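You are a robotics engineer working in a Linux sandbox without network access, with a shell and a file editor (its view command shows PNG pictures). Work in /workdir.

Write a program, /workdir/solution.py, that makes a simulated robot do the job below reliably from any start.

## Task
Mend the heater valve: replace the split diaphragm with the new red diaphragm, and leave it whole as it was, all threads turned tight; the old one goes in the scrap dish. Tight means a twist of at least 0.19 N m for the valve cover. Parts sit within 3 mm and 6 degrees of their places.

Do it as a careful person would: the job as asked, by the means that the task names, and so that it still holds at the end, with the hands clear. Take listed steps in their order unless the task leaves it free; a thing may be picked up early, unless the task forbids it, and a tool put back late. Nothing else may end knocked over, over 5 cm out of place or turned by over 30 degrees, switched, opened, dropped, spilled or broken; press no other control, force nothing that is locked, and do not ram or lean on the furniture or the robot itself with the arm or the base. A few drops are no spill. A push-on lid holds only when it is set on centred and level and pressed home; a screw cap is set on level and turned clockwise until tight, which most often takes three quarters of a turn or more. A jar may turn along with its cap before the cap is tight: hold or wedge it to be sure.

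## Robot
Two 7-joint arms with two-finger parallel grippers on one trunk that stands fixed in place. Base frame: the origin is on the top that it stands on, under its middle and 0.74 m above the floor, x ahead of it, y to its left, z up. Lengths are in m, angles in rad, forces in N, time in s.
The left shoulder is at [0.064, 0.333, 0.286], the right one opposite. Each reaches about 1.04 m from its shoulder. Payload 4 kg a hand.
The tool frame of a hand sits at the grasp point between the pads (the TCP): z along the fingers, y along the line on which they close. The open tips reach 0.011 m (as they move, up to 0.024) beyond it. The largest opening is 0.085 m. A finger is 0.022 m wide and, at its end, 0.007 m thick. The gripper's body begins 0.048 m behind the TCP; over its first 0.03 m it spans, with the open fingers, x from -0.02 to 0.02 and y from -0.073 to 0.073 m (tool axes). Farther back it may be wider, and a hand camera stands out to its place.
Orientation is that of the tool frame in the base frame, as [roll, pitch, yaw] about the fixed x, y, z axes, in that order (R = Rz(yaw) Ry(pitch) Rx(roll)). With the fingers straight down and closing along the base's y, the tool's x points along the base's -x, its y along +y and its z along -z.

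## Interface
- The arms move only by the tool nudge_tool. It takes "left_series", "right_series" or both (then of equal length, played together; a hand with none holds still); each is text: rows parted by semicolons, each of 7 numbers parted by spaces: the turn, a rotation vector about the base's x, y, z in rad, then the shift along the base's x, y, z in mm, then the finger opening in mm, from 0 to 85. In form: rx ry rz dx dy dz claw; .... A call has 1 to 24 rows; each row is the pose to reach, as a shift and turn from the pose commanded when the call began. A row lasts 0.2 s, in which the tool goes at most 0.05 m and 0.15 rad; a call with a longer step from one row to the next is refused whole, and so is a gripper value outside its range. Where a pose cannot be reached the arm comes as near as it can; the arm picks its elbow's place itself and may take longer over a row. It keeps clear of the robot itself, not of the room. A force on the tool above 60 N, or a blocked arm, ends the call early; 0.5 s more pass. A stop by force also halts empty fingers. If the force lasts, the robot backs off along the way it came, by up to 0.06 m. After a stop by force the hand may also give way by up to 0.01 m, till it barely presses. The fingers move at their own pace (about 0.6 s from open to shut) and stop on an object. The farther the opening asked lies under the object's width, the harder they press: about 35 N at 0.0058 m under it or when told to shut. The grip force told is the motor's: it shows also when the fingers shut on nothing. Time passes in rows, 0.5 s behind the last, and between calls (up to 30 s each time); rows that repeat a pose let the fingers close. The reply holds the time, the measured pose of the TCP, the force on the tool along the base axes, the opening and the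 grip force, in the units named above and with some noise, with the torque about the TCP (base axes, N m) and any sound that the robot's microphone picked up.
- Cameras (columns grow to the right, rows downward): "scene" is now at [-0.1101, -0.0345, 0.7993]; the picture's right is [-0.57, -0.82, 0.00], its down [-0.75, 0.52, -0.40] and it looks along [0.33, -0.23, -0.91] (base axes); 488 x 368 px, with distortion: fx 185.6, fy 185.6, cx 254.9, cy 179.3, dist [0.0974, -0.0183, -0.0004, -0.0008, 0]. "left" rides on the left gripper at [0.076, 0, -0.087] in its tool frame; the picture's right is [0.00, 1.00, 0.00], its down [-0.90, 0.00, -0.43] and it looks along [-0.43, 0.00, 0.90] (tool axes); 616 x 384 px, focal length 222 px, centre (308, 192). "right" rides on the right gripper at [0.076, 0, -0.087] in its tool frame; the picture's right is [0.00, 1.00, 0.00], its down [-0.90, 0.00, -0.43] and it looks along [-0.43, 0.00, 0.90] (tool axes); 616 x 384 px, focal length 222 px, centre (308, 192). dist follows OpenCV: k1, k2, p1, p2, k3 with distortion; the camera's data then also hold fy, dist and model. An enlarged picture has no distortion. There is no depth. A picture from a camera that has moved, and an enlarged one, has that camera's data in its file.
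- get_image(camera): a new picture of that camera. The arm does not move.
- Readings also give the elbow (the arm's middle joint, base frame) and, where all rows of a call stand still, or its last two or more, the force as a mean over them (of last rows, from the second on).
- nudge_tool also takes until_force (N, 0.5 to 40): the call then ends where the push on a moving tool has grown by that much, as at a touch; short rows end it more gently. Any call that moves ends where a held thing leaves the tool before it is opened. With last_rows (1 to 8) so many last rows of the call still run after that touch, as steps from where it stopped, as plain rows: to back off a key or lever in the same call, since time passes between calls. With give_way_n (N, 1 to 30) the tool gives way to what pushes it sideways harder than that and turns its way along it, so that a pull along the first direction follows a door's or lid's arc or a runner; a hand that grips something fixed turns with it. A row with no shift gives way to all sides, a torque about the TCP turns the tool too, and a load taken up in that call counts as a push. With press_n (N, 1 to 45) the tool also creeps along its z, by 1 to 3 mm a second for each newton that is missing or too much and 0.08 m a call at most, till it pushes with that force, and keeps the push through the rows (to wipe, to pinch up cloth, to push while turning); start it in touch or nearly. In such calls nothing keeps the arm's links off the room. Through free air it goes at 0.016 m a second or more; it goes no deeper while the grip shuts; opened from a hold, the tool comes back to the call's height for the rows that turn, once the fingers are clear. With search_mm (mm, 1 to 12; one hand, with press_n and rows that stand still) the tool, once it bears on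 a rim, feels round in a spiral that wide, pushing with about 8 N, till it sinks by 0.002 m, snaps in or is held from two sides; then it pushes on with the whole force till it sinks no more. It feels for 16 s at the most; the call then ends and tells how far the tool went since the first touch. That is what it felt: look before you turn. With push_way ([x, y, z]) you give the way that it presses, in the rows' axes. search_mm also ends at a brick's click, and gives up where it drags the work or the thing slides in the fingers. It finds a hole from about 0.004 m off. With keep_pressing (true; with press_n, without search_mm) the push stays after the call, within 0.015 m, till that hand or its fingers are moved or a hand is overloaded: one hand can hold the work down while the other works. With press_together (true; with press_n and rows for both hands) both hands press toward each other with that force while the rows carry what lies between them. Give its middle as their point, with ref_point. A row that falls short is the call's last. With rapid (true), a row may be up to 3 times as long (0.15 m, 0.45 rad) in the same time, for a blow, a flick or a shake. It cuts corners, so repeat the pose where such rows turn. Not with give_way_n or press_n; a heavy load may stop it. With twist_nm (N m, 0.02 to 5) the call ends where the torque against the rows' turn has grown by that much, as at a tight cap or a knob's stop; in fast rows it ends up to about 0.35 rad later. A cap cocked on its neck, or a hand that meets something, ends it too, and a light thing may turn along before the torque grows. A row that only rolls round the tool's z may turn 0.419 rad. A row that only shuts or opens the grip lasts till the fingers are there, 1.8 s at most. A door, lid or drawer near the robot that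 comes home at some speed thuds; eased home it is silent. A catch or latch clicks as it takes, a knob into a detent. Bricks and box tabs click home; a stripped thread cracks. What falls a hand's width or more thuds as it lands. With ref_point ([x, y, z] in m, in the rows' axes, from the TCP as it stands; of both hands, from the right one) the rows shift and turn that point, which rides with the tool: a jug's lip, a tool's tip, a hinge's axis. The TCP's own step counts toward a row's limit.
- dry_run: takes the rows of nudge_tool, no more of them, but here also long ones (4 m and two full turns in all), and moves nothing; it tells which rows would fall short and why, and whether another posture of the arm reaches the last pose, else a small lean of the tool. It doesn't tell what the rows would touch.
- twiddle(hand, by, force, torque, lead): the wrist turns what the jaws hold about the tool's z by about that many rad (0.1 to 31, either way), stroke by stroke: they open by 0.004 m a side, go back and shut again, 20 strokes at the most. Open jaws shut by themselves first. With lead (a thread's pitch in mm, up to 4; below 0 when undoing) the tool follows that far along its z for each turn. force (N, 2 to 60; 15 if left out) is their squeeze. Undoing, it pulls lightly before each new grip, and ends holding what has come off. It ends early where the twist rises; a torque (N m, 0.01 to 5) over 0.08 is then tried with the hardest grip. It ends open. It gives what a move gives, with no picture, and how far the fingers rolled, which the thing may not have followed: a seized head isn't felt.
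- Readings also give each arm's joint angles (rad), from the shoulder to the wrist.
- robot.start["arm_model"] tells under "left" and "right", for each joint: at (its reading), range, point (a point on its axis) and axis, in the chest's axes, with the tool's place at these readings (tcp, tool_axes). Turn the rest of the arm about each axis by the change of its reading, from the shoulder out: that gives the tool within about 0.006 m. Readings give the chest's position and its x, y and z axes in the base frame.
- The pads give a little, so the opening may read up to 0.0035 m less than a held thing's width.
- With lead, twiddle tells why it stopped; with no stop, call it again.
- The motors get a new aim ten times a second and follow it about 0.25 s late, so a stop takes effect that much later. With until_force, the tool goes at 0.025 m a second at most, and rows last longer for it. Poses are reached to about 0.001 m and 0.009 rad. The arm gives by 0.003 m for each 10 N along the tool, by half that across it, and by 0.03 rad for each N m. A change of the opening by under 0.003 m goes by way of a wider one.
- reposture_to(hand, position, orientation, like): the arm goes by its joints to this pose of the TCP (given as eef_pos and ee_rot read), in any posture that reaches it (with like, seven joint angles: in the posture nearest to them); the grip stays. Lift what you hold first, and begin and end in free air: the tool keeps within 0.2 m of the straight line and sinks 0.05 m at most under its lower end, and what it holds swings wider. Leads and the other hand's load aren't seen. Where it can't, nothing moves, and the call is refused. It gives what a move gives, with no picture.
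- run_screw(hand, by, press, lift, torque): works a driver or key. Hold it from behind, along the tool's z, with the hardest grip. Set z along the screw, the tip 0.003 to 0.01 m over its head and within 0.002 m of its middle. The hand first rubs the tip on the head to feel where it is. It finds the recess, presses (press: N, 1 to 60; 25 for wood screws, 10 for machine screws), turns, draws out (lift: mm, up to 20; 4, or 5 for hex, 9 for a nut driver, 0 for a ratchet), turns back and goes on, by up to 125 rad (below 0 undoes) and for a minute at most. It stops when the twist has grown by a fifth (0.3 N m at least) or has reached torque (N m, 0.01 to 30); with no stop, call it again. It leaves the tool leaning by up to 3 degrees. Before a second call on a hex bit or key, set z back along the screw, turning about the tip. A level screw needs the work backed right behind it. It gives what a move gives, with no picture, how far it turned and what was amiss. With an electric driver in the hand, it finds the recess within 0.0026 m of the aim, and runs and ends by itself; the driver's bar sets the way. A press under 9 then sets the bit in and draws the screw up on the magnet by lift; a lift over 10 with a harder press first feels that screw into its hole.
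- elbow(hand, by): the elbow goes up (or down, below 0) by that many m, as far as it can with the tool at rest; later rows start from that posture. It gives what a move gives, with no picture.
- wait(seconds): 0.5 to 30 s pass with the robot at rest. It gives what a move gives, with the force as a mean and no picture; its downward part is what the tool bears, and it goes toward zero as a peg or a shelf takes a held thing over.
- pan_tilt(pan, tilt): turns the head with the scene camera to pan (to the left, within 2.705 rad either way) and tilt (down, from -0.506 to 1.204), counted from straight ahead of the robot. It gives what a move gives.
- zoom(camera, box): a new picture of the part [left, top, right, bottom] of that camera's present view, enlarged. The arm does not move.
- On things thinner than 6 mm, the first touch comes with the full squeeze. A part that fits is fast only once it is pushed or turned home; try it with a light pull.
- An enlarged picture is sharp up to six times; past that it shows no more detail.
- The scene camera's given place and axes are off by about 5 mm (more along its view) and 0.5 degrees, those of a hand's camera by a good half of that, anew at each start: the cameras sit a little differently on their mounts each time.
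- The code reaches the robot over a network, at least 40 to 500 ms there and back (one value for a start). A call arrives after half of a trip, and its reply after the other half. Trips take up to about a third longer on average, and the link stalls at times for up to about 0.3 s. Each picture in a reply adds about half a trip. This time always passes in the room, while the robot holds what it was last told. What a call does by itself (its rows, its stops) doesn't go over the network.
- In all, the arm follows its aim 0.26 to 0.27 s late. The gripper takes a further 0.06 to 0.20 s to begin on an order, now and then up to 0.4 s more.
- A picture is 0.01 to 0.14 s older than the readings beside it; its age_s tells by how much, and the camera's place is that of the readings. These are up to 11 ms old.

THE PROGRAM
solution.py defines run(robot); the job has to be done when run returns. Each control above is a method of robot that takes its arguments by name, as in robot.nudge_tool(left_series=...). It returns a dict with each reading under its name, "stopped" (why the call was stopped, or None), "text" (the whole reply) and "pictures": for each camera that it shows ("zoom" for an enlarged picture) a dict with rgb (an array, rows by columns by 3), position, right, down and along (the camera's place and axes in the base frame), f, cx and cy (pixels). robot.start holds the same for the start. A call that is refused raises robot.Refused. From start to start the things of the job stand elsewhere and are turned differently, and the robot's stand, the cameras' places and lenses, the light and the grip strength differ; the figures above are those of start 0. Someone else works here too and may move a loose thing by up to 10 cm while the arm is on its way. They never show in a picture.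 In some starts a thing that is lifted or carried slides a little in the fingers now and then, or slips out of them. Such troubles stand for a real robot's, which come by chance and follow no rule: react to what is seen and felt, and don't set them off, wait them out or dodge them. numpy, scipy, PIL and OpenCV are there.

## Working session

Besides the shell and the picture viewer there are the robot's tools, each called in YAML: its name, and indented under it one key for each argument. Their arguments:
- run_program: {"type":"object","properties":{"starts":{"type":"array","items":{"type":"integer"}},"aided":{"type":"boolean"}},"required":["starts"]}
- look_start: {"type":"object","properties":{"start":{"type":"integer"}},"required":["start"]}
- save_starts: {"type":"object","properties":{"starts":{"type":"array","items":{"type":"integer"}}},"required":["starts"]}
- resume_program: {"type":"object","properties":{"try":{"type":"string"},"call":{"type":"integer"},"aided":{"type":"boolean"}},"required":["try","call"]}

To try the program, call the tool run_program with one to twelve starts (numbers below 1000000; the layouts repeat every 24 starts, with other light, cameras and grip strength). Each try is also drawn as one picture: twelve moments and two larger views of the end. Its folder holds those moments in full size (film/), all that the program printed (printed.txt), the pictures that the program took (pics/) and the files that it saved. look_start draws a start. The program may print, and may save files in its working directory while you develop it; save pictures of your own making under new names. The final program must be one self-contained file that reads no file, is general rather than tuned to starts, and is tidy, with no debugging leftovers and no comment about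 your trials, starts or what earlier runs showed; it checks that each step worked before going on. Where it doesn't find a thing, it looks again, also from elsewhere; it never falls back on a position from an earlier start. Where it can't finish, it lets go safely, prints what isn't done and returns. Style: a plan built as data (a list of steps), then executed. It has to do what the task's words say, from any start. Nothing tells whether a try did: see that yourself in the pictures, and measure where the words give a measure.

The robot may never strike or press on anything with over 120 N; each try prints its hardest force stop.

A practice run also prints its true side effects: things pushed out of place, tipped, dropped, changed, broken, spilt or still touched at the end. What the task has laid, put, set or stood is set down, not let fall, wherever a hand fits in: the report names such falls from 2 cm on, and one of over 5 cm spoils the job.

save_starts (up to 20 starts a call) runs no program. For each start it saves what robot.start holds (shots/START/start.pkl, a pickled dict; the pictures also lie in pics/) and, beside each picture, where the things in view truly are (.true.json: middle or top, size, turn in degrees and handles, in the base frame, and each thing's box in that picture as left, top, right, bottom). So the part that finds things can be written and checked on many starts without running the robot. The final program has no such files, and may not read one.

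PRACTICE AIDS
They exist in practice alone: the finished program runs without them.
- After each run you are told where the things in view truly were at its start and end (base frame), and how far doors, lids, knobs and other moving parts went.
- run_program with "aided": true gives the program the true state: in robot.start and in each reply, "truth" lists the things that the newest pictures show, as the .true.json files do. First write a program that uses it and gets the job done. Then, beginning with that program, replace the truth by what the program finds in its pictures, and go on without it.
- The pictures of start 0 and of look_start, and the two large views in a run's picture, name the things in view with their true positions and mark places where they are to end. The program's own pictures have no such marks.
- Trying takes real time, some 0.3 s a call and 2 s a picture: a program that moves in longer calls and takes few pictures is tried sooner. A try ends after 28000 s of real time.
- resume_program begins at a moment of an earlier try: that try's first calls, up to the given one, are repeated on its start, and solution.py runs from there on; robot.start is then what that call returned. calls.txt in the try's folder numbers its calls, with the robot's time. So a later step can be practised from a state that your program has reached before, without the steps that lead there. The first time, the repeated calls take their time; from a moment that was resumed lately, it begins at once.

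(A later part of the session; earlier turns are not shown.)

```bash
cd /workdir && sed -n 1,430p src/50_job.py
```

```text
# ---------------------------------------------------------------- the work

YAWS = np.linspace(0, TURN, 48, endpoint=False)
SPINS = (np.zeros((len(YAWS), 3)), turn_by(YAWS[:, None] * UP))
LEANS = (0.0, 0.17, -0.17, 0.35, -0.35, 0.52)
FLAT = TURN / 8
TILTED, FALLEN = 0.05, 0.7
# The cover is tight from 0.19 N m on; the aim leaves room for the noise of the readings.
TIGHT_AIM = 0.28
# The valve stands loose.  Pressed to the table, it does not turn along with its cover.
LIGHT_PRESS, FIRM_PRESS = ({"press_n": force, "push_way": [0, 0, -1]} for force in (6, 16))
LIGHT_PULL = {"press_n": 5, "push_way": [0, 0, 1]}
# A stroke ends at either end of the thread, with too little twist to take the valve round.
GENTLY = {"pace": 0.07, "twist_nm": 0.12}
SHIFT_PER_NEWTON = 0.0001


def grip_width(part):
    return 2 * part.posts[-1][0]


def clear_opening(part):
    return grip_width(part) + 0.022


def hover_height(part):
    """How far the hand rises from its grip to be well clear of the part."""
    return height_of(part) - part.bite + 0.03


def rest_height(part):
    """The height at which the part's foot comes to rest when it is set into the valve."""
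    return part.seat + (THREAD_LENGTH if part is COVER else 0)


def hold_on(part, lean):
    """The hand's pose in the part's frame when it grips the part with this lean."""
    axes, low_side = hand_axes(0.0, lean), np.copysign(0.011, lean)
    corner = np.array([low_side * (1 - abs(lean) / 0.8), 0, part.bite])
    return corner - axes @ [low_side, 0, tip_reach(grip_width(part))], axes


def around(pose, hold):
    """The hand's poses with this hold on a part at this pose, one for each yaw."""
    return compose(pose, compose(SPINS, hold))


def level_at(point):
    return np.array(point, float), np.eye(3)


def apart(a, b):
    """The distance between points as seen from above."""
    return length((a - b)[..., :2])


def hull(part, pose, margin):
    """Points round the part, for a picture to take in."""
    (_, radius, near, far, _), (top_radius, _, top) = part.edges[0], part.posts[-1]
    rings = [(radius + margin, np.nanmin([near, far])), (radius + margin, far), (top_radius, top + margin)]
    return pose[0] + np.vstack([r * ROUND[::8] + z * UP for r, z in rings]) @ pose[1].T


class Repair:
    """What is known of the things on the table, and the steps of the job."""

    def __init__(self, robot):
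        self.room = Room()
        self.arms = [Arm(robot, hand, self.room) for hand in ("left", "right")]
        self.arm = None
        self.poses = {}
        self.last_seen = {}
        self.fitted = [OLD, PIN, COVER]
        self.tries = 0
        self.bad_yaws = []
        self.surface = np.full(GRID.shape[:2], np.nan)

    # -- keeping track

    @property
    def valve(self):
        """What the valve looks like now."""
        looks = ((COVER, SHUT), (OLD, WORN), (NEW, MENDED))
        return next((look for part, look in looks if part in self.fitted), EMPTY)

    @property
    def centre(self):
        return self.poses["valve"][0] * [1, 1, 0]

    @property
    def valve_top(self):
        return max([RIM_HEIGHT] + [part.seat + height_of(part) for part in self.fitted])

    def seat_of(self, part):
        return level_at(self.centre + part.seat * UP)

    def note(self, thing, pose, sure=True):
        """Takes note of where a thing is, or seems to be, and renews the obstacles."""
        self.poses[thing.name] = pose
        if sure:
            self.last_seen[thing.name] = pose[0]
        things = self.room.things
        things["valve"] = [(*self.centre[:2], PLATE_RADIUS, 0, PLATE_HEIGHT),
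                           (*self.centre[:2], 0.04, 0, self.valve_top)]
        for part in (COVER, PIN, OLD, NEW, DISH):
            things.pop(part.name, None)
            if part in self.fitted:
                self.poses[part.name], self.last_seen[part.name] = self.seat_of(part), self.centre
            elif part.name in self.poses and part is not self.arm.held:
                x, y, z = self.poses[part.name][0]
                things[part.name] = [(x, y, part.posts[0][0], 0, z + height_of(part))]

    def count_in(self, part):
        """Takes note that the part now sits in the valve, and so tells where that is."""
        if part not in self.fitted:
            self.fitted.append(part)
            place = self.poses[part.name][0] * [1, 1, 0]
            self.note(self.valve, level_at(place + (rest_height(part) - part.seat) * UP))

    def beside(self, part):
        """The names of the part and of what it lies in, which the fingers may come close to."""
        place = self.poses[part.name][0]
        return [part.name] + [name for name in ("valve", DISH.name) if apart(self.poses[name][0], place) < 0.06]

    def look(self):
        view = self.arm.look()
        self.chart(view)
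        return view

    def chart(self, view):
        """Renews the map of the bare, level places."""
        bare = np.full(self.surface.shape, np.nan)
        for shade, height in SURFACES.items():
            values, seen = view.shade_at(shade, GRID + height * UP)
            bare[values > 0.5] = height
        self.surface = np.where(seen > 0, bare, self.surface)

    # -- finding things

    def haunt(self, thing):
        """Where a thing is to be expected: a middle, and a reach round it."""
        return (self.last_seen[thing.name], 0.14) if thing.name in self.last_seen else (self.centre, 0.33)

    def candidates(self, thing, views, least):
        """The places where these views seem to show a thing, the likeliest first."""
        if thing is DISH:
            found = spot_dish(views)
        else:
            found = spot_part(views, thing, [0.0] if thing.seat is None else [0.004, thing.seat], least)
        if self.poses:
            middle, reach = self.haunt(thing)
            found = [(score - 2 * max(apart(place, middle) - reach, 0), place) for score, place in found]
        others = set(self.room.things) - set(LOOKALIKES.get(thing.name, ()))
        places = [place for score, place in sorted(found, key=lambda peak: -peak[0]) if score > least]
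        return [place for place in places
                if (apart(place, self.centre) < 0.03 if place[2] > 0.02 else self.room.distance(place, others) > 0.008)]

    def spot(self, thing, views):
        """The likeliest pose of a thing in these views; None if they don't show it."""
        return next(map(level_at, self.candidates(thing, views, 0.4)), None)

    def lookout(self, places, weights):
        """An easy, new pose high over the table whose camera sees most of the places, and which it sees."""
        arm = self.arm
        _, bearing = arm.bearing(weights @ places / weights.sum())
        radius, swing, height, roll = (grid.ravel() for grid in np.meshgrid(
            (0.24, 0.31, 0.38), (-0.6, -0.3, 0, 0.3, 0.6), (0.26, 0.35), (-2.2, -1.5, -0.7, 0, 0.7, 1.5, 2.2)))
        points, axes = arm.over(radius, bearing + swing, height), hand_axes(bearing + swing + roll, 0.0)
        seen = arm.sight(points, axes, places) & (length(places - points[:, None]) < 0.52)
        change = np.abs(roll - arm.roll)
        cost = arm.strain(points, axes) - seen @ weights / weights.sum() + 0.03 * np.abs(swing)
        best = np.argmin(cost + 0.01 * change + 0.2 * (change < 0.5))
        return (points[best], axes[best]), seen[best]

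    def search(self, thing):
        """Looks for a thing from here and then from other places, till it is seen."""
        middle, reach = self.haunt(thing)
        places = GRID[::8, ::8].reshape(-1, 3)
        places = places[(apart(places, middle) < reach) & (self.room.distance(places, self.room.things) > 0.03)]
        weights = np.ones(len(places))
        for _ in range(7):
            pose = self.spot(thing, [self.look()])
            if pose is not None:
                return self.note(thing, pose, sure=thing is DISH)
            goal, seen = self.lookout(places, weights)
            self.arm.travel(goal)
            weights[seen] *= 0.15
        raise Trouble(f"the {thing.name} is not to be seen")

    def find_valve(self):
        """Draws both hands back and looks round, and if need be again from farther forward, for the valve.
        Takes note of the leaflet; gives the valve's pose and the views."""
        self.room.things.clear()
        views = [arm.first_view for arm in self.arms]
        for arm in self.arms:
            arm.rise_to(PARK_HEIGHT)
        for forward in (0.0, 0.8):
            for arm in self.arms:
                for roll in np.copysign(1.5, arm.roll) * np.array([1, 0, -1]):
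                    arm.travel(arm.parked(roll, forward))
                    views.append(arm.look())
                if forward:
                    arm.travel(arm.parked(roll))
            self.room.leaflet = find_leaflet(views)
            for view in views:
                view.screens.update(self.room.screens())
                self.chart(view)
            valve = self.spot(SHUT, views)
            if valve is not None:
                return valve, views
        raise Trouble("the valve is not to be seen")

    def viewpoint(self, goal, targets, rise):
        """A pose near the goal and at least by rise over it, from which the targets are in plain view."""
        arm = self.arm
        up, side, across = (grid.ravel() for grid in np.meshgrid(
            (0, 0.02, 0.05, 0.09, 0.14), (-0.11, -0.08, -0.06, -0.04, -0.02, 0, 0.025, 0.05),
            (-0.09, -0.05, 0, 0.05, 0.09)))
        yaw = yaw_and_lean(goal[1])[0]
        offsets = np.outer(up + rise, UP) + np.outer(side, heading(yaw)) + np.outer(across, heading(yaw + TURN / 4))
        points, axes = goal[0] + offsets, np.broadcast_to(goal[1], (len(offsets), 3, 3))
        cost = arm.strain(points, axes) - 2 * arm.sight(points, axes, targets).mean(1) + 3 * length(offsets)
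        return points[np.argmin(cost)], goal[1]

    def measure(self, part, slack):
        """Fits a part in a close picture of where it should be; gives its pose, or None, and the picture."""
        expected = self.poses[part.name]
        view = self.arm.zoom(hull(part, expected, 0.015))
        pose, quality = fit(part, [view], expected, slack)
        if quality < 0.7:
            guess = self.spot(part, [view])
            if guess is not None:
                pose, quality = max((pose, quality), fit(part, [view], guess, slack), key=lambda result: result[1])
        if quality <= 0.45:
            return None, view
        if part is SHUT:
            return (pose[0], turn_by(flats_of(view, pose[0] + height_of(SHUT) * UP) * UP)), view
        if tilt_of(pose[1][:, 2]) > TILTED:
            pose = self.second_view(part, pose, view)
        return pose if tilt_of(pose[1][:, 2]) > TILTED else level_at(pose[0]), view

    def approach(self, part, plan, slack, rise):
        """Goes to look at a part from near the pose that plan gives for working on it, till the part
        is found where it was expected; gives that pose."""
        for _ in range(5):
            expected = self.poses[part.name]
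            self.arm.travel(self.viewpoint(plan(), hull(part, expected, 0.004), rise))
            pose, _ = self.measure(part, slack)
            if pose is None:
                self.search(part)
                continue
            self.note(part, pose)
            if length(pose[0] - expected[0]) < 0.012:
                return plan()
        raise Trouble(f"the {part.name} could not be measured")

    def second_view(self, part, pose, view):
        """Settles the tilt of a part with a picture from another side."""
        points, axes = around(level_at(pose[0] + 0.1 * UP), hold_on(part, 0.0))
        change = np.abs(wrap(YAWS - yaw_and_lean(self.arm.aim[1])[0]))
        best = np.argmin(self.arm.strain(points, axes) + np.abs(change - 1.6))
        self.arm.travel(self.viewpoint((points[best], axes[best]), hull(part, pose, 0.004), 0))
        views = [view, self.arm.zoom(hull(part, pose, 0.015))]
        fits = [fit(part, views, start, TUMBLING) for start in (pose, level_at(pose[0]))]
        better, quality = max(fits, key=lambda result: result[1])
        return better if quality > 0.45 else pose

    def view_dish(self, part, hold, rise):
        """Goes to look at the whole dish, till it is found where it was expected; gives its place."""
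        rings = np.vstack([radius * ROUND[::6] for radius in (0.04, 0.085)])
        for _ in range(4):
            expected = self.poses[DISH.name][0]
            self.arm.travel(self.viewpoint(self.at_dish(part, hold)[0], expected + rings, rise))
            self.search(DISH)
            if apart(self.poses[DISH.name][0], expected) < 0.025:
                return self.poses[DISH.name][0]
        raise Trouble("the dish could not be measured")

    def lies_in_dish(self, part):
        """Looks whether the part lies in the dish, if it may."""
        if self.arm.held or apart(self.poses[part.name][0], self.poses[DISH.name][0]) > DISH_SIDE:
            return False
        dish = self.view_dish(part, hold_on(part, 0.0), 0.08)
        pose, _ = self.measure(part, TUMBLING)
        return pose is not None and apart(pose[0], dish) < 0.025

    def circle(self, place, distance):
        """Takes the camera to three sides of a place in turn, looking down at it aslant from this distance."""
        arm = self.arm
        roll, lean = (grid.ravel() for grid in np.meshgrid(np.linspace(-2.5, 2.5, 21), np.linspace(-0.2, 0.5, 8)))
        axes = hand_axes(arm.bearing(place)[1] + roll, lean)
        points = place - axes @ (arm.camera[0] + distance * np.array([-0.3, 0, 0.95]))
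        cost = 2 * arm.strain(points, axes, opening=WIDE_OPEN) - 0.5 * lean
        chosen = [np.argmin(cost + 0.1 * np.abs(np.abs(roll) - 2))]
        for _ in range(2):
            cost = cost + np.maximum(1 - np.abs(wrap(roll - roll[chosen[-1]])) / 2, 0) ** 2
            chosen.append(np.argmin(cost))
        for index in sorted(chosen, key=lambda k: -roll[k] * np.copysign(1, arm.roll)):
            if arm.way_to((points[index], axes[index]), WIDE_OPEN) is not None:
                arm.travel((points[index], axes[index]), WIDE_OPEN)
            yield

    def survey(self, part):
        """Looks for a part that may have fallen, from afar and then from near."""
        views = [self.look() for _ in self.circle(self.haunt(part)[0] * [1, 1, 0], 0.32)]
        fits = [fit_solid(part, views, place) for place in self.candidates(part, views, 0.12)[:5]]
        pose, score = max(fits, key=lambda result: result[1], default=(None, 0))
        if score < 0.3:
            return
        middle = pose[0] + height_of(part) / 3 * pose[1][:, 2]
        views = [self.arm.zoom(middle + 0.06 * np.vstack([np.eye(3), -np.eye(3)])) for _ in self.circle(middle, 0.21)]
        pose, score = fit_solid(part, views, middle - height_of(part) / 3 * UP)
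        if score > (0.7 if apart(pose[0], self.centre) < PLATE_RADIUS else 0.45):
            self.note(part, pose)

    # -- choosing how to hold

    def costs(self, pose, hold, skip, opening):
        """The hand's poses round a part, and how hard each is to take and to rise from.
        Sides from which the present step has gone wrong count as harder."""
        points, axes = around(pose, hold)
        strain = self.arm.strain(np.stack([points, points + 0.04 * UP, points + 0.08 * UP]), axes, skip, opening)
        offsets = wrap(yaw_and_lean(axes)[0][:, None] - self.bad_yaws)
        return points, axes, strain.max(0) + 0.1 * np.exp(-4 * offsets ** 2).sum(1)

    def easiest(self, part, pose, hold, skip):
        """The best of the hand's poses with this hold on the part, and its cost."""
        points, axes, cost = self.costs(pose, hold, skip, clear_opening(part))
        roll = self.arm.roll_at(points, axes)
        cost = cost + 0.02 * np.abs(roll - self.arm.roll) + 0.015 * np.abs(roll)
        best = np.argmin(cost)
        return (points[best], axes[best]), cost[best]

    def stroke(self, hold, way):
        """The best stroke with this hold on two flats of the cover: the hand's first pose, its cost, and the angle."""
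        cover = raised(self.poses["valve"], COVER.seat)
        points, axes, strain = self.costs(cover, hold, ["valve"], clear_opening(COVER))
        roll, steps = self.arm.roll_at(points, axes), round(FLAT / YAWS[1])
        choices = []
        for flats in (1, 2):
            worst = np.max([np.roll(strain + 0.01 * np.abs(roll), -way * k) for k in range(flats * steps + 1)], 0)
            best = steps * np.argmin(worst[::steps])
            choices.append(((points[best], axes[best]), worst[best] + 0.6 / flats, way * flats * FLAT))
        return min(choices, key=lambda choice: choice[1])

    def at_valve(self, part, hold):
        """The best pose of the hand that holds the part in its seat, and its cost."""
        return self.easiest(part, self.seat_of(part), hold, ["valve", part.name])

    def at_dish(self, part, hold):
        return self.easiest(part, self.poses[DISH.name], hold, [DISH.name, part.name])

    def choose_grip(self, part, onward):
        """The hand's pose on the part, with a lean that also suits the place that it goes on to."""
        choices = []
        for lean in LEANS:
            hold = hold_on(part, lean)
            pose, cost = self.easiest(part, self.poses[part.name], hold, self.beside(part))
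            choices.append((cost + 0.4 * abs(lean) + (onward(part, hold)[1] if onward else 0), pose))
        return min(choices, key=lambda choice: choice[0])[1]

    # -- taking

    def grip(self, part, width):
        self.arm.fingers(SHUT_TIGHT)
        if abs(self.arm.width - width) > 0.003:
            raise Trouble(f"the fingers did not get the {part.name}")

    def close_on(self, part, goal):
        """Sinks round the part with open fingers, sees that it is still there, and grips it.
        Gives the hand's pose for the grip as the part lies now."""
        arm, mark = self.arm, self.valve if part in self.fitted else part
        arm.travel(raised(goal, hover_height(part)), clear_opening(part))
        if arm.move(goal, step=0.005, until_force=8):
            raise Trouble(f"the fingers met something on the way to the {part.name}")
        # Seen from this low, the shut valve mirrors the room; there the grip alone has to tell.
        if mark is not SHUT:
            expected = self.poses[mark.name]
            pose, quality = fit(mark, [arm.zoom(hull(mark, expected, 0.012))], expected, SLIDING)
            if quality < 0.4:
                raise Trouble(f"the {part.name} is not between the fingers")
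            self.note(mark, pose)
            goal = goal[0] + pose[0] - expected[0], goal[1]
        arm.move(goal)
        self.grip(part, grip_width(part))
        return goal

    def take_up(self, part, in_hand):
        """Lifts the gripped part clear, gently at first."""
        arm, start, in_valve = self.arm, self.arm.aim, "valve" in self.beside(part)
        if arm.move(raised(start, 0.012), step=0.002, until_force=9) or arm.force[2] < -5:
            arm.move(start, step=0.003)
            if part is COVER and in_valve:
                self.count_in(COVER)
            raise Trouble(f"the {part.name} does not come away")
        arm.held, arm.in_hand, arm.held_width = part, in_hand, arm.width
        self.tries = 0
        if part in self.fitted:
            self.fitted.remove(part)
        self.note(self.valve, level_at(self.centre))
        self.lift_clear(in_valve)

    def lift_clear(self, of_valve):
        arm = self.arm
        height = self.valve_top + arm.sag + 0.006 if of_valve else arm.carry_height
        arm.move(raised(arm.aim, max(height - arm.foot[2], 0)), step=0.012)

    def stand_up(self, part):
        """Grips a fallen part across its rim, swings it as near upright as the hand can, and sets it down.
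        It is not set down on edge, as it would roll away."""
        arm, (foot, axes) = self.arm, self.poses[part.name]
        (radius, _, top), tilt = part.posts[0], tilt_of(axes[:, 2])
        opening, pad = min(2 * radius + 0.02, WIDE_OPEN), (tip_reach(2 * radius) - 0.008) * UP
        leans, choices = np.arange(-1.25, 0.8, 0.1), []
        releases = [(0.8 * radius * UP - hand @ pad, hand) for hand in hand_axes(0.0, leans)]
        place = level_at(self.free_place(part, hold_on(part, 0.0)))
        onward = np.array([self.costs(place, hold, [part.name], opening)[2].min() for hold in releases])
        towards = np.arctan2(axes[1, 2], axes[0, 2])
        for way, yaw in product((1, -1), YAWS[::3] if tilt > np.pi - 0.15 else [towards]):
            hands = hand_axes(yaw + (way < 0) * np.pi, leans)
            points = foot + top / 2 * axes[:, 2] - hands @ pad
            strain = arm.strain(np.stack([points, points + 0.04 * UP, points + 0.08 * UP]), hands, [part.name], opening)
            left = tilt + way * (leans - leans[:, None])
            cost = strain.max(0)[:, None] + onward + np.abs(left - 0.2) + 2 * (np.abs(left - 1.65) < 0.35)
            first, last = np.unravel_index(np.argmin(cost), cost.shape)
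            choices.append((cost[first, last], (points[first], hands[first]), releases[last]))
        _, goal, release = min(choices, key=lambda choice: choice[0])
        arm.travel(raised(goal, 0.07), opening)
        if arm.move(goal, step=0.004, until_force=5):
```

```bash
cd /workdir && sed -n 430,850p src/50_job.py
```

```text
        if arm.move(goal, step=0.004, until_force=5):
            raise Trouble(f"the fingers met something on the way to the fallen {part.name}")
        self.grip(part, 2 * radius)
        self.take_up(part, invert(release))
        self.put_down_by_touch()

    def find_again(self, part):
        """Looks whether the part has fallen over, and stands it up if so."""
        for _ in range(5):
            self.survey(part)
            if tilt_of(self.poses[part.name][1][:, 2]) < FALLEN:
                return
            self.stand_up(part)
        raise Trouble(f"the {part.name} does not stay upright")

    def pick_up(self, part, onward=None):
        """Takes the part from wherever it is, with a grip that suits the place that it goes on to.
        Every other try begins with a look at whether the part has fallen over."""
        if self.arm.held:
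            return
        if part is COVER and part in self.fitted:
            return self.unscrew_cover()
        self.arm.unwind()
        self.tries += 1
        if self.tries > 1 and part in self.fitted:
            self.fitted.remove(part)
        if self.tries % 2 == 0:
            self.find_again(part)
        mark, slack = (self.valve, SLIDING) if part in self.fitted else (part, TUMBLING)
        goal = self.approach(mark, lambda: self.choose_grip(part, onward), slack, hover_height(part))
        self.take_up(part, compose(invert(self.close_on(part, goal)), self.poses[part.name]))

    def check_hold(self):
        """Sees how the part lies in the fingers.  If that can't be made out, the part is put down."""
        arm, part = self.arm, self.arm.held
        pose = compose(arm.pose, arm.in_hand)
        view = arm.zoom(np.vstack([hull(part, pose, 0.015), hull(part, raised(pose, -arm.sag), 0.008)]))
        best, quality = None, 0.45
        for swing, sunk in product((0.0, 0.25, -0.25), np.append(np.arange(0, arm.sag, 0.006), -0.006)):
            within = compose((np.zeros(3), turn_by([0, swing, 0])), compose(invert(arm.pose), raised(pose, -sunk)))
            found = fit(part, [view], arm.pose, SLIPPING, within)
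            if found[1] > quality:
                best, quality = found
            if quality > 0.7:
                break
        if best is None:
            self.put_down_by_touch()
            raise Trouble(f"the {part.name} sat askew in the fingers")
        arm.in_hand = compose(invert(arm.pose), best)

    # -- putting

    def upright_over(self, point):
        """The hand's pose, near its present one, that holds the part upright with its foot at the point."""
        axes = tipped_to((self.arm.aim[1] @ self.arm.in_hand[1])[:, 2]).T @ self.arm.aim[1]
        return point - axes @ self.arm.in_hand[0], axes

    def lower(self, depth, step, force=3):
        """Sinks till the held part touches, but no deeper than this; gives the height of its foot at the touch."""
        arm = self.arm
        if not arm.move(raised(arm.aim, depth - arm.foot[2]), step=step, until_force=force):
            raise Trouble(f"there is nothing under the {arm.held.name}")
        return arm.foot[2]

    def let_go(self):
        arm, part = self.arm, self.arm.held
        pose, arm.held = level_at(arm.foot), None
        self.note(part, pose)
        arm.fingers(arm.width + 0.022)
        arm.move(raised(arm.aim, hover_height(part)), step=0.01)

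    def over_floor(self, part, floor, hold, skip):
        """The hand's pose in which it carries the part in, with this hold, over a place; and its cost."""
        goal, cost = self.easiest(part, level_at(floor), hold, skip)
        return raised(goal, (self.arm.carry_height if self.arm.held else 0.04) + (0.012 if skip else -floor[2])), cost

    def carry_to(self, floor, skip):
        self.arm.travel(self.over_floor(self.arm.held, floor, invert(self.arm.in_hand), skip)[0])

    def set_down(self, floor, skip):
        """Sets the held part down with its foot at this point."""
        arm, part = self.arm, self.arm.held
        self.carry_to(floor, skip)
        self.check_hold()
        if arm.move(raised(self.upright_over(floor), 0.008), step=0.004, until_force=4) \
                or self.lower(floor[2] - 0.012, 0.001) > floor[2] + 0.004:
            raise Trouble(f"the {part.name} met something before the place where it was to stand")
        self.let_go()

    def put_down_by_touch(self):
        part = self.arm.held
        place = self.free_place(part, invert(self.arm.in_hand))
        self.carry_to(place, ())
        self.lower(-0.045, 0.002)
        self.let_go()
        self.note(part, level_at(place))

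    def free_place(self, part, hold):
        """A bare, level place near the valve, clear of all things, that the hand can get at with this hold."""
        self.look()
        bare = sum(ndimage.distance_transform_edt(self.surface == height) for height in SURFACES.values()) * CELL
        places = (GRID + np.nan_to_num(self.surface)[..., None] * UP)[::5, ::5]
        spare, gap = (room - part.posts[0][0] for room in (bare[::5, ::5], self.room.distance(places)))
        costs = length(places - self.centre) + 4 * np.maximum(0.03 - spare, 0) + 3 * np.maximum(0.06 - gap, 0)
        roomy = (spare > 0.012) & (gap > 0.03)
        choices = []
        for near, place in sorted(zip(costs[roomy], places[roomy]), key=lambda choice: choice[0])[:120]:
            goal, cost = self.over_floor(part, place, hold, ())
            choices.append((near + cost, place, goal))
        while choices:
            _, place, goal = min(choices, key=lambda choice: choice[0])
            if self.arm.way_to(goal, self.arm.width) is not None:
                return place
            choices = [choice for choice in choices if apart(choice[1], place) > 0.08]
        raise Trouble(f"no free place for the {part.name} is seen")

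    def insert(self, part):
        """Lowers the held part into its place in the valve, feeling round if it catches."""
        arm = self.arm
        home = rest_height(part)
        rise = self.valve_top + arm.sag + 0.006 - part.seat
        goal = self.approach(self.valve, lambda: self.at_valve(part, invert(arm.in_hand))[0], SLIDING, rise)
        if PIN in self.fitted:
            self.check_seat(PIN, SLIDING)
        arm.travel(raised(goal, rise))
        self.check_hold()
        goal = self.upright_over(self.centre + (self.valve_top + 0.004) * UP)
        if arm.move(goal, step=0.004, until_force=4):
            raise Trouble(f"the {part.name} met the valve too early")
        arm.settle(goal[0])
        step = 0.002 if part is COVER else 0.001
        if all(self.lower(home - 0.008, step, force) > home + part.guide for force in (3, 5)):
            arm.rest(search_mm=3, **LIGHT_PRESS)
        if not -0.003 < arm.foot[2] - home < part.guide + 0.001:
            raise Trouble(f"the {part.name} does not go in")

    def check_seat(self, part, slack):
        """Sees that the part sits in the valve as it should."""
        pose, _ = self.measure(part, slack)
        if pose is None or apart(pose[0], self.centre) > 0.015 or abs(pose[0][2] - rest_height(part)) > 0.007 \
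                or tilt_of(pose[1][:, 2]) > 0.085:
            raise Trouble(f"the {part.name} does not sit right")
        self.note(part, pose)

    # -- turning the cover

    def screwed(self, pose, angle):
        """The hand's pose on the cover when that is turned by this angle."""
        spin = turn_by(angle * UP)
        return self.centre + spin @ (pose[0] - self.centre) + angle / TURN * THREAD_PITCH * UP, spin @ pose[1]

    def turn(self, start, angle, pace, **options):
        """Turns the gripped cover from this pose of the hand; tells if it was stopped."""
        angles = np.linspace(0, angle, int(np.ceil(abs(angle) / pace)) + 1)
        return self.arm.play([self.screwed(start, share) for share in angles], **options)

    def follows_pull(self):
        """Pulls lightly at the gripped cover; tells whether it rises."""
        arm, height = self.arm, self.arm.pose[0][2]
        if arm.play([arm.aim] * 8, **LIGHT_PULL):
            raise Trouble("the hand was stopped while it pulled at the cover")
        return arm.pose[0][2] > height + 0.0015 and arm.force[2] > -4

    def regrip(self, start, angle):
        """Lets go of the cover after a stroke, turns the hand back and grips again; gives the hand's pose.
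        A stroke round a wrong centre ends with a push from the side, by which the centre is corrected."""
        arm, (place, axes) = self.arm, self.poses["valve"]
        shift = SHIFT_PER_NEWTON * (arm.force - arm.force @ turn_by(angle * UP))
        self.note(SHUT, (place + shift, axes))
        start = raised((start[0] + shift, start[1]), angle / TURN * THREAD_PITCH)
        arm.fingers(clear_opening(COVER))
        angles = np.linspace(angle, 0, int(np.ceil(abs(angle) / ROW_TURN)) + 1)
        if arm.play([self.screwed(start, share) for share in angles]):
            raise Trouble("the hand met something as it turned back")
        self.grip(COVER, grip_width(COVER))
        return start

    def grip_cover(self, way):
        """Grips the cover on the valve for strokes this way round; gives the hand's pose and their angle."""
        def plan():
            strokes = [(self.stroke(hold_on(COVER, lean), way), lean) for lean in LEANS]
            return min(strokes, key=lambda choice: choice[0][1] + 0.4 * abs(choice[1]))[0]

        self.arm.unwind()
        self.approach(SHUT, lambda: plan()[0], FREE, hover_height(COVER))
        goal, _, angle = plan()
        return self.close_on(COVER, goal), angle

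    def tighten(self):
        """Turns the gripped cover on in small steps, by its flats, till it is tight."""
        arm, twists = self.arm, [0.0, 0.0]
        if arm.width > grip_width(COVER) + 0.0012:
            self.regrip(self.screwed(arm.pose, FLAT / 2), -FLAT / 2)
        start = arm.pose
        for angle in -0.025 * np.arange(1, 17):
            arm.play([self.screwed(start, angle)] * 4, **FIRM_PRESS)
            twists.append(arm.twist_about(self.centre))
            if np.mean(twists[-3:]) > TIGHT_AIM:
                break
        else:
            raise Trouble("the cover does not get tight")
        arm.fingers(clear_opening(COVER))
        arm.move(raised(arm.aim, hover_height(COVER)), step=0.01)

    # -- the steps

    def look_over_table(self):
        """Finds the valve, chooses the hand that works, and finds the new diaphragm and the dish."""
        valve, views = self.find_valve()
        self.arm, idle = sorted(self.arms, key=lambda arm: arm.bearing(valve[0])[0])
        self.note(SHUT, valve)
        for thing in (NEW, DISH):
            pose = self.spot(thing, views)
            if pose is not None:
                self.note(thing, pose)
        self.make_way(idle)
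        for thing in (NEW, DISH):
            if thing.name not in self.poses:
                self.search(thing)
                self.make_way(idle)

    def make_way(self, idle):
        """Swings the idle hand outward no farther than the work needs."""
        bearings = idle.bearing(idle.aim[0])[1] + np.sign(idle.shoulder[1]) * np.linspace(0, 1, 11)
        points = idle.over(PARK_RADIUS, bearings, PARK_HEIGHT)
        places = np.array([pose[0] for pose in self.poses.values()])
        best = np.argmax(np.minimum(apart(points[:, None], places).min(1), 0.21))
        self.room.things.pop("idle hand", None)
        if best:
            idle.travel((points[best], turn_by((bearings[best] - bearings[0]) * UP) @ idle.aim[1]))
        camera = compose(idle.pose, idle.camera)[0]
        self.room.things["idle hand"] = [(*idle.pose[0][:2], 0.08, PARK_HEIGHT - 0.015, 0.8),
                                         (*camera[:2], 0.035, camera[2] - 0.03, camera[2] + 0.1)]

    def check_camera(self):
        """Finds how the hand's camera sits, and its colour cast, from pictures of the valve from several sides."""
        arm, views = self.arm, []
        side = np.copysign(1, arm.roll)
        for roll, rise in ((1.6, 0.2), (1.6, 0.055), (0.0, 0.055), (-1.6, 0.055), (-0.8, 0.16)):
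            yaw = arm.bearing(self.centre)[1] + side * roll
            grips = [compose((self.seat_of(COVER)[0], turn_by((yaw + more) * UP)), hold_on(COVER, lean))
                     for more in (0, -0.3, 0.3) for lean in (0.0, 0.2, 0.4)]
            grip = min(grips, key=lambda pose: arm.strain(*raised(pose, rise)))
            arm.travel(self.viewpoint(grip, hull(SHUT, self.poses["valve"], 0.01), rise))
            pose, view = self.measure(SHUT, FREE)
            if pose is None:
                self.search(SHUT)
                raise Trouble("the valve was not where it had been seen")
            self.note(SHUT, level_at(pose[0] * [1, 1, 0]))
            views.append(view)
        mount, pose, error = calibrate(views, self.poses["valve"])
        if error > 0.0004:
            raise Trouble("the pictures of the valve do not agree")
        arm.mount[:] = mount
        arm.gains *= white_balance(views, STEEL_HUE)
        self.note(SHUT, pose)

    def unscrew_cover(self):
        """Loosens the cover with the valve pressed to the table, and turns it till it lifts off."""
        start, angle = self.grip_cover(1)
        in_hand = compose(invert(start), raised(self.poses["valve"], COVER.seat))
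        if self.poses["valve"][0][2] < THREAD_LENGTH / 2:
            self.arm.rest(**FIRM_PRESS)
            if self.turn(start, FLAT, 0.04, **FIRM_PRESS):
                raise Trouble("the hand was stopped while it loosened the cover")
            start = self.regrip(start, FLAT)
        for _ in range(round(4 * TURN / angle)):
            stopped = self.turn(start, angle, **GENTLY)
            near_top = compose(self.screwed(start, angle), in_hand)[0][2] > rest_height(COVER) - 0.0005
            if (stopped or near_top) and self.follows_pull():
                return self.take_up(COVER, in_hand)
            if stopped:
                break
            start = self.regrip(start, angle)
        raise Trouble("the cover does not come off")

    def put_aside(self, part):
        self.pick_up(part)
        self.set_down(self.free_place(part, invert(self.arm.in_hand)), ())
        if self.measure(part, TUMBLING)[0] is None:
            raise Trouble(f"the {part.name} is not seen where it was set down")

    def scrap(self, part):
        arm = self.arm
        if self.lies_in_dish(part):
            return
        self.pick_up(part, self.at_dish)
        dish = self.view_dish(part, invert(arm.in_hand), arm.carry_height + 0.016)
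        self.set_down(dish + DISH_FLOOR * UP, [DISH.name])
        if not self.lies_in_dish(part):
            raise Trouble(f"the {part.name} is not in the dish")

    def fit_in(self, part):
        if part in self.fitted:
            return
        self.pick_up(part, self.at_valve)
        self.insert(part)
        self.let_go()
        # The rim hides too much of the diaphragm to judge its tilt, which shows in that of the pin.
        self.check_seat(part, SLIDING if part is NEW else TUMBLING)
        self.count_in(part)

    def take_out(self, part):
        """Puts the part aside if it is in the hand or in the valve."""
        if self.arm.held is part or (not self.arm.held and "valve" in self.beside(part)):
            self.put_aside(part)

    def screw_on_cover(self):
        arm = self.arm
        self.fit_in(COVER)
        start, angle = self.grip_cover(-1)
        for stroke in range(round(-4 * TURN / angle)):
            if stroke:
                start = self.regrip(start, angle)
            if self.turn(start, angle, **GENTLY, **LIGHT_PRESS):
                break
        self.tighten()
        self.approach(SHUT, lambda: raised(arm.aim, -hover_height(COVER)), FREE, hover_height(COVER))
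        if self.poses["valve"][0][2] > 0.0015:
            self.unscrew_cover()
            raise Trouble("the cover got tight before it was down")

    def withdraw(self):
        self.arm.travel(raised(self.arm.aim, max(0.25 - self.arm.aim[0][2], 0)))

    # -- after trouble

    def recover(self):
        """Forgets what has slipped out, and gets the hand clear of the work."""
        arm = self.arm
        if arm is None:
            return
        self.bad_yaws.append(yaw_and_lean(arm.aim[1])[0])
        if arm.lost:
            self.note(arm.lost, level_at(arm.foot * [1, 1, 0]))
            arm.lost = None
        if arm.held:
            self.lift_clear(apart(arm.foot, self.centre) < PLATE_RADIUS + 0.04)
        else:
            arm.fingers(max(arm.width, clear_opening(COVER)))
            arm.rise_to(0.17, step=0.01)
            arm.unwind()

    def give_up(self):
        """Sets down what the hand still holds, on a free place or else right here, and takes the hand clear."""
        arm = self.arm
        if arm is None:
            return
        if arm.held:
            with suppress(Trouble):
                self.put_down_by_touch()
        if arm.held:
            self.lower(-0.045, 0.002)
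            self.let_go()
        self.withdraw()


OPENING = [
    ("look over the table", Repair.look_over_table),
    ("check the hand's camera", Repair.check_camera),
    ("unscrew the cover", Repair.pick_up, COVER),
    ("put the cover aside", Repair.put_aside, COVER),
    ("put the push pin aside", Repair.put_aside, PIN),
    ("lay the split diaphragm in the scrap dish", Repair.scrap, OLD),
]
FITTING = [
    ("fit the red diaphragm", Repair.fit_in, NEW),
    ("fit the push pin", Repair.fit_in, PIN),
    ("set the cover on", Repair.fit_in, COVER),
    ("screw the cover tight", Repair.screw_on_cover),
]
ENDING = [
    ("see that the split diaphragm is still in the dish", Repair.scrap, OLD),
    ("take the hand clear", Repair.withdraw),
]
PLAN = OPENING + FITTING + ENDING
# If the fitting can't be got right, a part underneath may be out of place: all come out and go in anew.
FRESH_START = [
    ("get clear", Repair.recover),
    ("take the cover off again", Repair.take_out, COVER),
    ("take the push pin out again", Repair.take_out, PIN),
    ("take the red diaphragm out again", Repair.take_out, NEW),
] + FITTING + ENDING
ATTEMPTS, FRESH_STARTS = 8, 2


def carry_out(robot, repair, title, step, *arguments):
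    """Tries a step, and after trouble again; tells whether it was done."""
    repair.bad_yaws.clear()
    for attempt in range(ATTEMPTS):
        try:
            if attempt:
                repair.recover()
            step(repair, *arguments)
            return True
        except (Trouble, ValueError, robot.Refused) as trouble:
            print(f"{title}: {trouble}")
    return False


def run(robot):
    repair, steps, fresh_starts = Repair(robot), PLAN, FRESH_STARTS
    while steps:
        if carry_out(robot, repair, *steps[0]):
            steps = steps[1:]
        elif steps[0] in FITTING and fresh_starts:
            steps, fresh_starts = FRESH_START, fresh_starts - 1
        else:
            carry_out(robot, repair, "get clear", Repair.recover)
            carry_out(robot, repair, "let go safely", Repair.give_up)
            print("Not done: " + "; ".join(title for title, *_ in steps))
            return
    print("The valve is mended.")
```

```bash
cd /workdir && cat dev/drop3.py; cat dev/lg.sh; ls runs/044_start356; cat runs/044_start356/printed.txt; wc -l runs/044_start356/log.txt; cat dev/hooks.py
```

```text
# ---- practice only: let go of a part beside the valve, to try the picking up of fallen parts
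_DROPS = {NEW.name: 2, PIN.name: 1}
_ins = Repair.insert
def _insert(self, part):
    a = self.arm
    if _DROPS.get(part.name):
        rng = np.random.default_rng(int(1e6 * abs(self.centre[0])) + _DROPS[part.name])
        goal = self.at_valve(part, invert(a.in_hand))[0]
        off = rng.uniform(0.018, 0.05) * heading(rng.uniform(0, TURN))
        g = raised((goal[0] + off, goal[1]), self.valve_top + a.sag + 0.006 - part.seat)
        a.travel(raised(goal, self.valve_top + a.sag + 0.006 - part.seat))
        _DROPS[part.name] -= 1
        if a.strain(*g) < 0.7: a.move(g, step=0.01)
        a.move(raised(a.aim, -0.008))
        a.lost, a.held = a.held, None; a.fingers(a.width + 0.012); a.look()
        log('## DROPPED', part.name, _mm(off), _T.get(part.name, {}).get('centre'), _T.get(part.name, {}).get('tilt'))
        raise Trouble('DEV dropped')
    _ins(self, part)
Repair.insert = _insert
ATTEMPTS, FRESH_STARTS = 14, 0
PLAN = PLAN[:8]
#!/bin/bash
# lg.sh run from to : compact log
sed -n "${2:-1},${3:-\$}p" /workdir/runs/$1/log.txt | sed -E "s/ q\[.*\]//; s/; the commanded pose is now the measured one//; s/stopped in row/row/; s/ \((left|right) hand\)//; s/, /,/g; s/'//g; s/nudge //" | cut -c1-${W:-210}
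calls.txt
film
film.png
log.txt
pics
printed.txt
solution.py
views.jsonl
fit the red diaphragm: DEV dropped
fit the red diaphragm: DEV dropped
fit the red diaphragm: the fingers did not get the red diaphragm
fit the red diaphragm: the red diaphragm does not stay upright
fit the push pin: DEV dropped
fit the push pin: the push pin could not be measured
fit the push pin: the fingers met something on the way to the fallen push pin
fit the push pin: the arm did not get there (None)
fit the push pin: the fingers met something on the way to the fallen push pin
fit the push pin: the arm did not get there (None)
fit the push pin: the fingers met something on the way to the fallen push pin
fit the push pin: the arm did not get there (None)
fit the push pin: the fingers met something on the way to the fallen push pin
fit the push pin: the arm did not get there (None)
fit the push pin: the fingers met something on the way to the fallen push pin
fit the push pin: the arm did not get there (None)
fit the push pin: the fingers met something on the way to the fallen push pin
fit the push pin: the arm did not get there (None)
let go safely: the arm did not get there (None)
let go safely: the arm did not get there (None)
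let go safely: the arm did not get there (None)
let go safely: the arm did not get there (None)
let go safely: the arm did not get there (None)
let go safely: the arm did not get there (None)
let go safely: the arm did not get there (None)
let go safely: the arm did not get there (None)
let go safely: the arm did not get there (None)
let go safely: the arm did not get there (None)
Not done: fit the push pin
742 runs/044_start356/log.txt

# ======== development log (not part of the final program)
import json as _json, time as _time, traceback as _tb
np.set_printoptions(precision=4, suppress=True, linewidth=250)
_LOG = open('log.txt', 'w'); _T = {}; _N = [0]; _J = []; _TAG = ['']
def log(*a): print(*a, file=_LOG, flush=True)
def _mm(v): return np.round(np.asarray(v) * 1000, 1).tolist()
_TN = {'valve': 'heater valve'}
def _truth(part):
    t = _T.get(_TN.get(part.name, part.name))
    if not t: return ''
    c = np.array(t['centre']); c[2] -= t['size'][2] / 2 if t['tilt'] < 3 else height_of(part) / 2
    return c, t['tilt']
class _Spy:
    def __init__(s, r): s.r = r; s.start = r.start; s.Refused = r.Refused; s.see(r.start)
    def see(s, r):
        for t in r.get('truth') or []: _T[t['name']] = t
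    def __getattr__(s, n):
        def call(**k):
            _N[0] += 1; r = getattr(s.r, n)(**k); s.see(r)
            h = k.get('camera') or k.get('hand') or ('left' if 'left_series' in k else 'right')
            if n in ('zoom', 'get_image'):
                a = _J[0].arms[h != 'left']
                log(f'  {_N[0]} {n} {h}')
                open('views.jsonl', 'a').write(_json.dumps(dict(n=_N[0], tag=_TAG[0], valve=_J[0].poses['valve'][0].tolist() if 'valve' in _J[0].poses else None, in_hand=a.held and [x.tolist() for x in a.in_hand], tool=[x.tolist() for x in a.pose], hand=h, width=a.width, held=a.held and a.held.name, mount=a.mount.tolist(), gains=a.gains.tolist(), truth=list(_T.values()), fitted=[p.name for p in _J[0].fitted])) + '\n')
            elif h + '_eef_pos' in r:
                R = Rotation.from_euler('xyz', r[h + '_ee_rot']).as_matrix(); y, l = yaw_and_lean(R)
                o = {x: v for x, v in k.items() if 'series' not in x}; rows = k.get(h + '_series', '').count(';') + 1
                log(f"  {_N[0]} {n[:5]} {h[0]} x{rows} {o or ''} t{r['time']} p{_mm(r[h+'_eef_pos'])} y{np.degrees(y):.0f} l{np.degrees(l):.1f} F{r[h+'_wrist_force']} M{r[h+'_moment']} {'foot'+str(_mm(compose((np.array(r[h+'_eef_pos']),R),_J[0].arm.in_hand)[0])) if _J and _J[0].arm and _J[0].arm.held else ''} w{r[h+'_grip_width']} g{r[h+'_gripper_force']} q{np.round(r[h+'_joint angles'],1).tolist()}",
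                    ('STOP ' + r['stopped'][:150]) if r['stopped'] else '', *['HEARD ' + x for x in r['text'].split('\n') if 'sound' in x.lower() or 'heard' in x.lower()])
            return r
        return call
_fit = fit
def fit(part, views, frame, slack, within=None, **k):
    pose, q = _fit(part, views, frame, slack, within, **k); t = _truth(part)
    log(f'    fit {part.name} {"hand" if within else ""} q{q:.2f} at{_mm(pose[0])} tilt{np.degrees(tilt_of(pose[1][:,2])):.1f}', f'err{_mm(pose[0]-t[0])} T{t[1]}' if t else '',
        f'inhand{_mm(compose(invert(frame),pose)[0])} a{np.degrees(yaw_and_lean(pose[1].T@frame[1])[1]):.1f}' if within else '')
    return pose, q
_fs = fit_solid
def fit_solid(part, views, places):
    t0 = _time.process_time(); pose, q = _fs(part, views, places); t = _T.get(part.name, {})
    log(f'    solid {part.name} s{q:.2f} at{_mm(pose[0])} axis{pose[1][:,2].round(2)} tilt{np.degrees(tilt_of(pose[1][:,2])):.0f} mid{_mm(pose[0]+height_of(part)/2*pose[1][:,2])} T{t.get("centre")} {t.get("tilt")} {_time.process_time()-t0:.0f}s')
    return pose, q
_cal = calibrate
def calibrate(views, valve):
    r = _cal(views, valve); log('    calibrate', _mm(r[0]), _mm(r[1][0]), _mm(r[2])); return r
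def _wrap(name):
    f = getattr(Repair, name)
    def g(self, *a, **k):
        t0 = _time.process_time(); r = f(self, *a, **k)
        log(f'    {name}', getattr(a[0], 'name', a[0]) if a and not isinstance(a[0], np.ndarray) else '', '->', _mm(r[0]) if isinstance(r, tuple) else r, f'{_time.process_time()-t0:.1f}s'); return r
    setattr(Repair, name, g)
for _n in ('spot', 'free_place', 'lower'): _wrap(_n)
_tw = Arm.twist_about
def _t(self, p): r = _tw(self, p); log('    twist', round(r, 3)); return r
Arm.twist_about = _t
_init = Repair.__init__
def _i(self, robot): _J.append(self); _init(self, robot)
Repair.__init__ = _i
def _step(title, f):
    def g(self, *a):
        log('==', title)
        try: f(self, *a)
        except Exception as e: log('!!', repr(e), [x.name for x in _tb.extract_tb(e.__traceback__)][1:]); raise
    return g
_co = carry_out
def carry_out(robot, repair, title, step, *a): return _co(robot, repair, title, _step(title, step), *a)
_run = run
def run(robot):
    _run(_Spy(robot)); log('cpu', _time.process_time(), 'calls', _N[0])
```

```bash
cd /workdir && cat /tmp/p8.py; cat dev/vis.py
```

```text
import sys,re; sys.path.insert(0,'/workdir/dev')
from vis import *
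from PIL import Image
rows=[]
for s in sys.argv[1:]:
    run='044_start'+s; E=load_run(run); L=open(f'/workdir/runs/{run}/log.txt').read().split('\n')
    i0=[i for i,l in enumerate(L) if 'DROPPED push' in l][0]
    i=[i for i,l in enumerate(L) if i>i0 and 'solid' in l][0]
    ns=[int(l.split()[0]) for l in L[i0:i] if 'get_image' in l][-3:]
    ims=[]
    for e in E:
        if e['n'] in ns:
            v=view_of(e); im=v.rgb.clip(0,255).astype(np.uint8).copy(); c=np.array(e['T']['push pin']['centre']); p=v.project(c)[0].astype(int).clip([70,50],[616-70,384-50])
            w=(v.shades['white']*255).astype(np.uint8)[...,None].repeat(3,2)
            ims+= [cv2.resize(x[p[1]-50:p[1]+50,p[0]-70:p[0]+70],(238,170),interpolation=cv2.INTER_CUBIC) for x in (im,w)]
    rows.append(np.hstack(ims))
Image.fromarray(np.vstack(rows)).save('/tmp/p1.png')
import sys; sys.path.insert(0,'/workdir/dev')
from data import *
exec(''.join(open(f'/workdir/src/{n}.py').read() for n in('00_head','10_parts','20_vision')))
CAM=(np.array([0.076,0,-0.087]),np.array([[0,1,0],[-0.9024,0,-0.4308],[-0.4308,0,0.9024]]).T)
def mk(p,opening=0.085,mount=None,gains=np.ones(3)):
    if isinstance(p,str): p=pic(p)
    cam=(np.array(p['position']),np.array([p['right'],p['down'],p['along']]).T)
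    tool=compose(cam,invert(CAM)); v=View(p,gains,np.zeros(6) if mount is None else mount,{'fingers':(tool,finger_boxes(opening))}); v.tool=tool
    return v
def draw(v,part,pose,im=None,reach=0.001):
    im=v.rgb.clip(0,255).astype(np.uint8).copy() if im is None else im
    o=v.outline(part,pose,reach)
    for _,r,n,f,s in part.edges:
        for z in(n,f):
            if np.isfinite(z):
                for p in v.project(pose[0]+(r*ROUND+z*UP)[::2]@pose[1].T)[0]: cv2.circle(im,tuple(np.clip(p,-1e4,1e4).astype(int)),0,(0,0,255),-1)
    e=v.misfit(o,pose)
    for p,x in zip(o.pixels,e): cv2.circle(im,tuple(p.astype(int)),1,(0,255,0) if abs(x)<0.0004 else (255,0,255),-1)
    return im
def masked(v,im=None):
    im=v.rgb.clip(0,255).astype(np.uint8).copy() if im is None else im
    H,W=im.shape[:2]; u,w=np.meshgrid(np.arange(W)+.5,np.arange(H)+.5); p,R=v.camera
    rays=np.stack([(u-v.centre[0])/v.focal,(w-v.centre[1])/v.focal,0*u+1],-1)@R.T
    m=hidden(p,p+rays,v.screens); c,_=cv2.findContours(m.astype(np.uint8),cv2.RETR_LIST,cv2.CHAIN_APPROX_NONE); cv2.drawContours(im,c,-1,(255,255,0),1); return im
I3=np.eye(3)
def load_run(run):
    E=[json.loads(l) for l in open(f'/workdir/runs/{run}/views.jsonl')]
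    F=sorted(f for f in glob.glob(f'/workdir/runs/{run}/pics/*.png') if not os.path.basename(f).startswith('000'))
    F.sort(key=lambda f:int(os.path.basename(f).split('_')[0]))
    assert len(E)==len(F),(len(E),len(F))
    for e,f in zip(E,F): e['file']=f; e['T']={t['name']:t for t in e['truth']}
    return E
def view_of(e,mount=None): return mk(e['file'],e['width'],np.array(e['mount']) if mount is None else mount,np.array(e.get('gains',[1,1,1.])))
```

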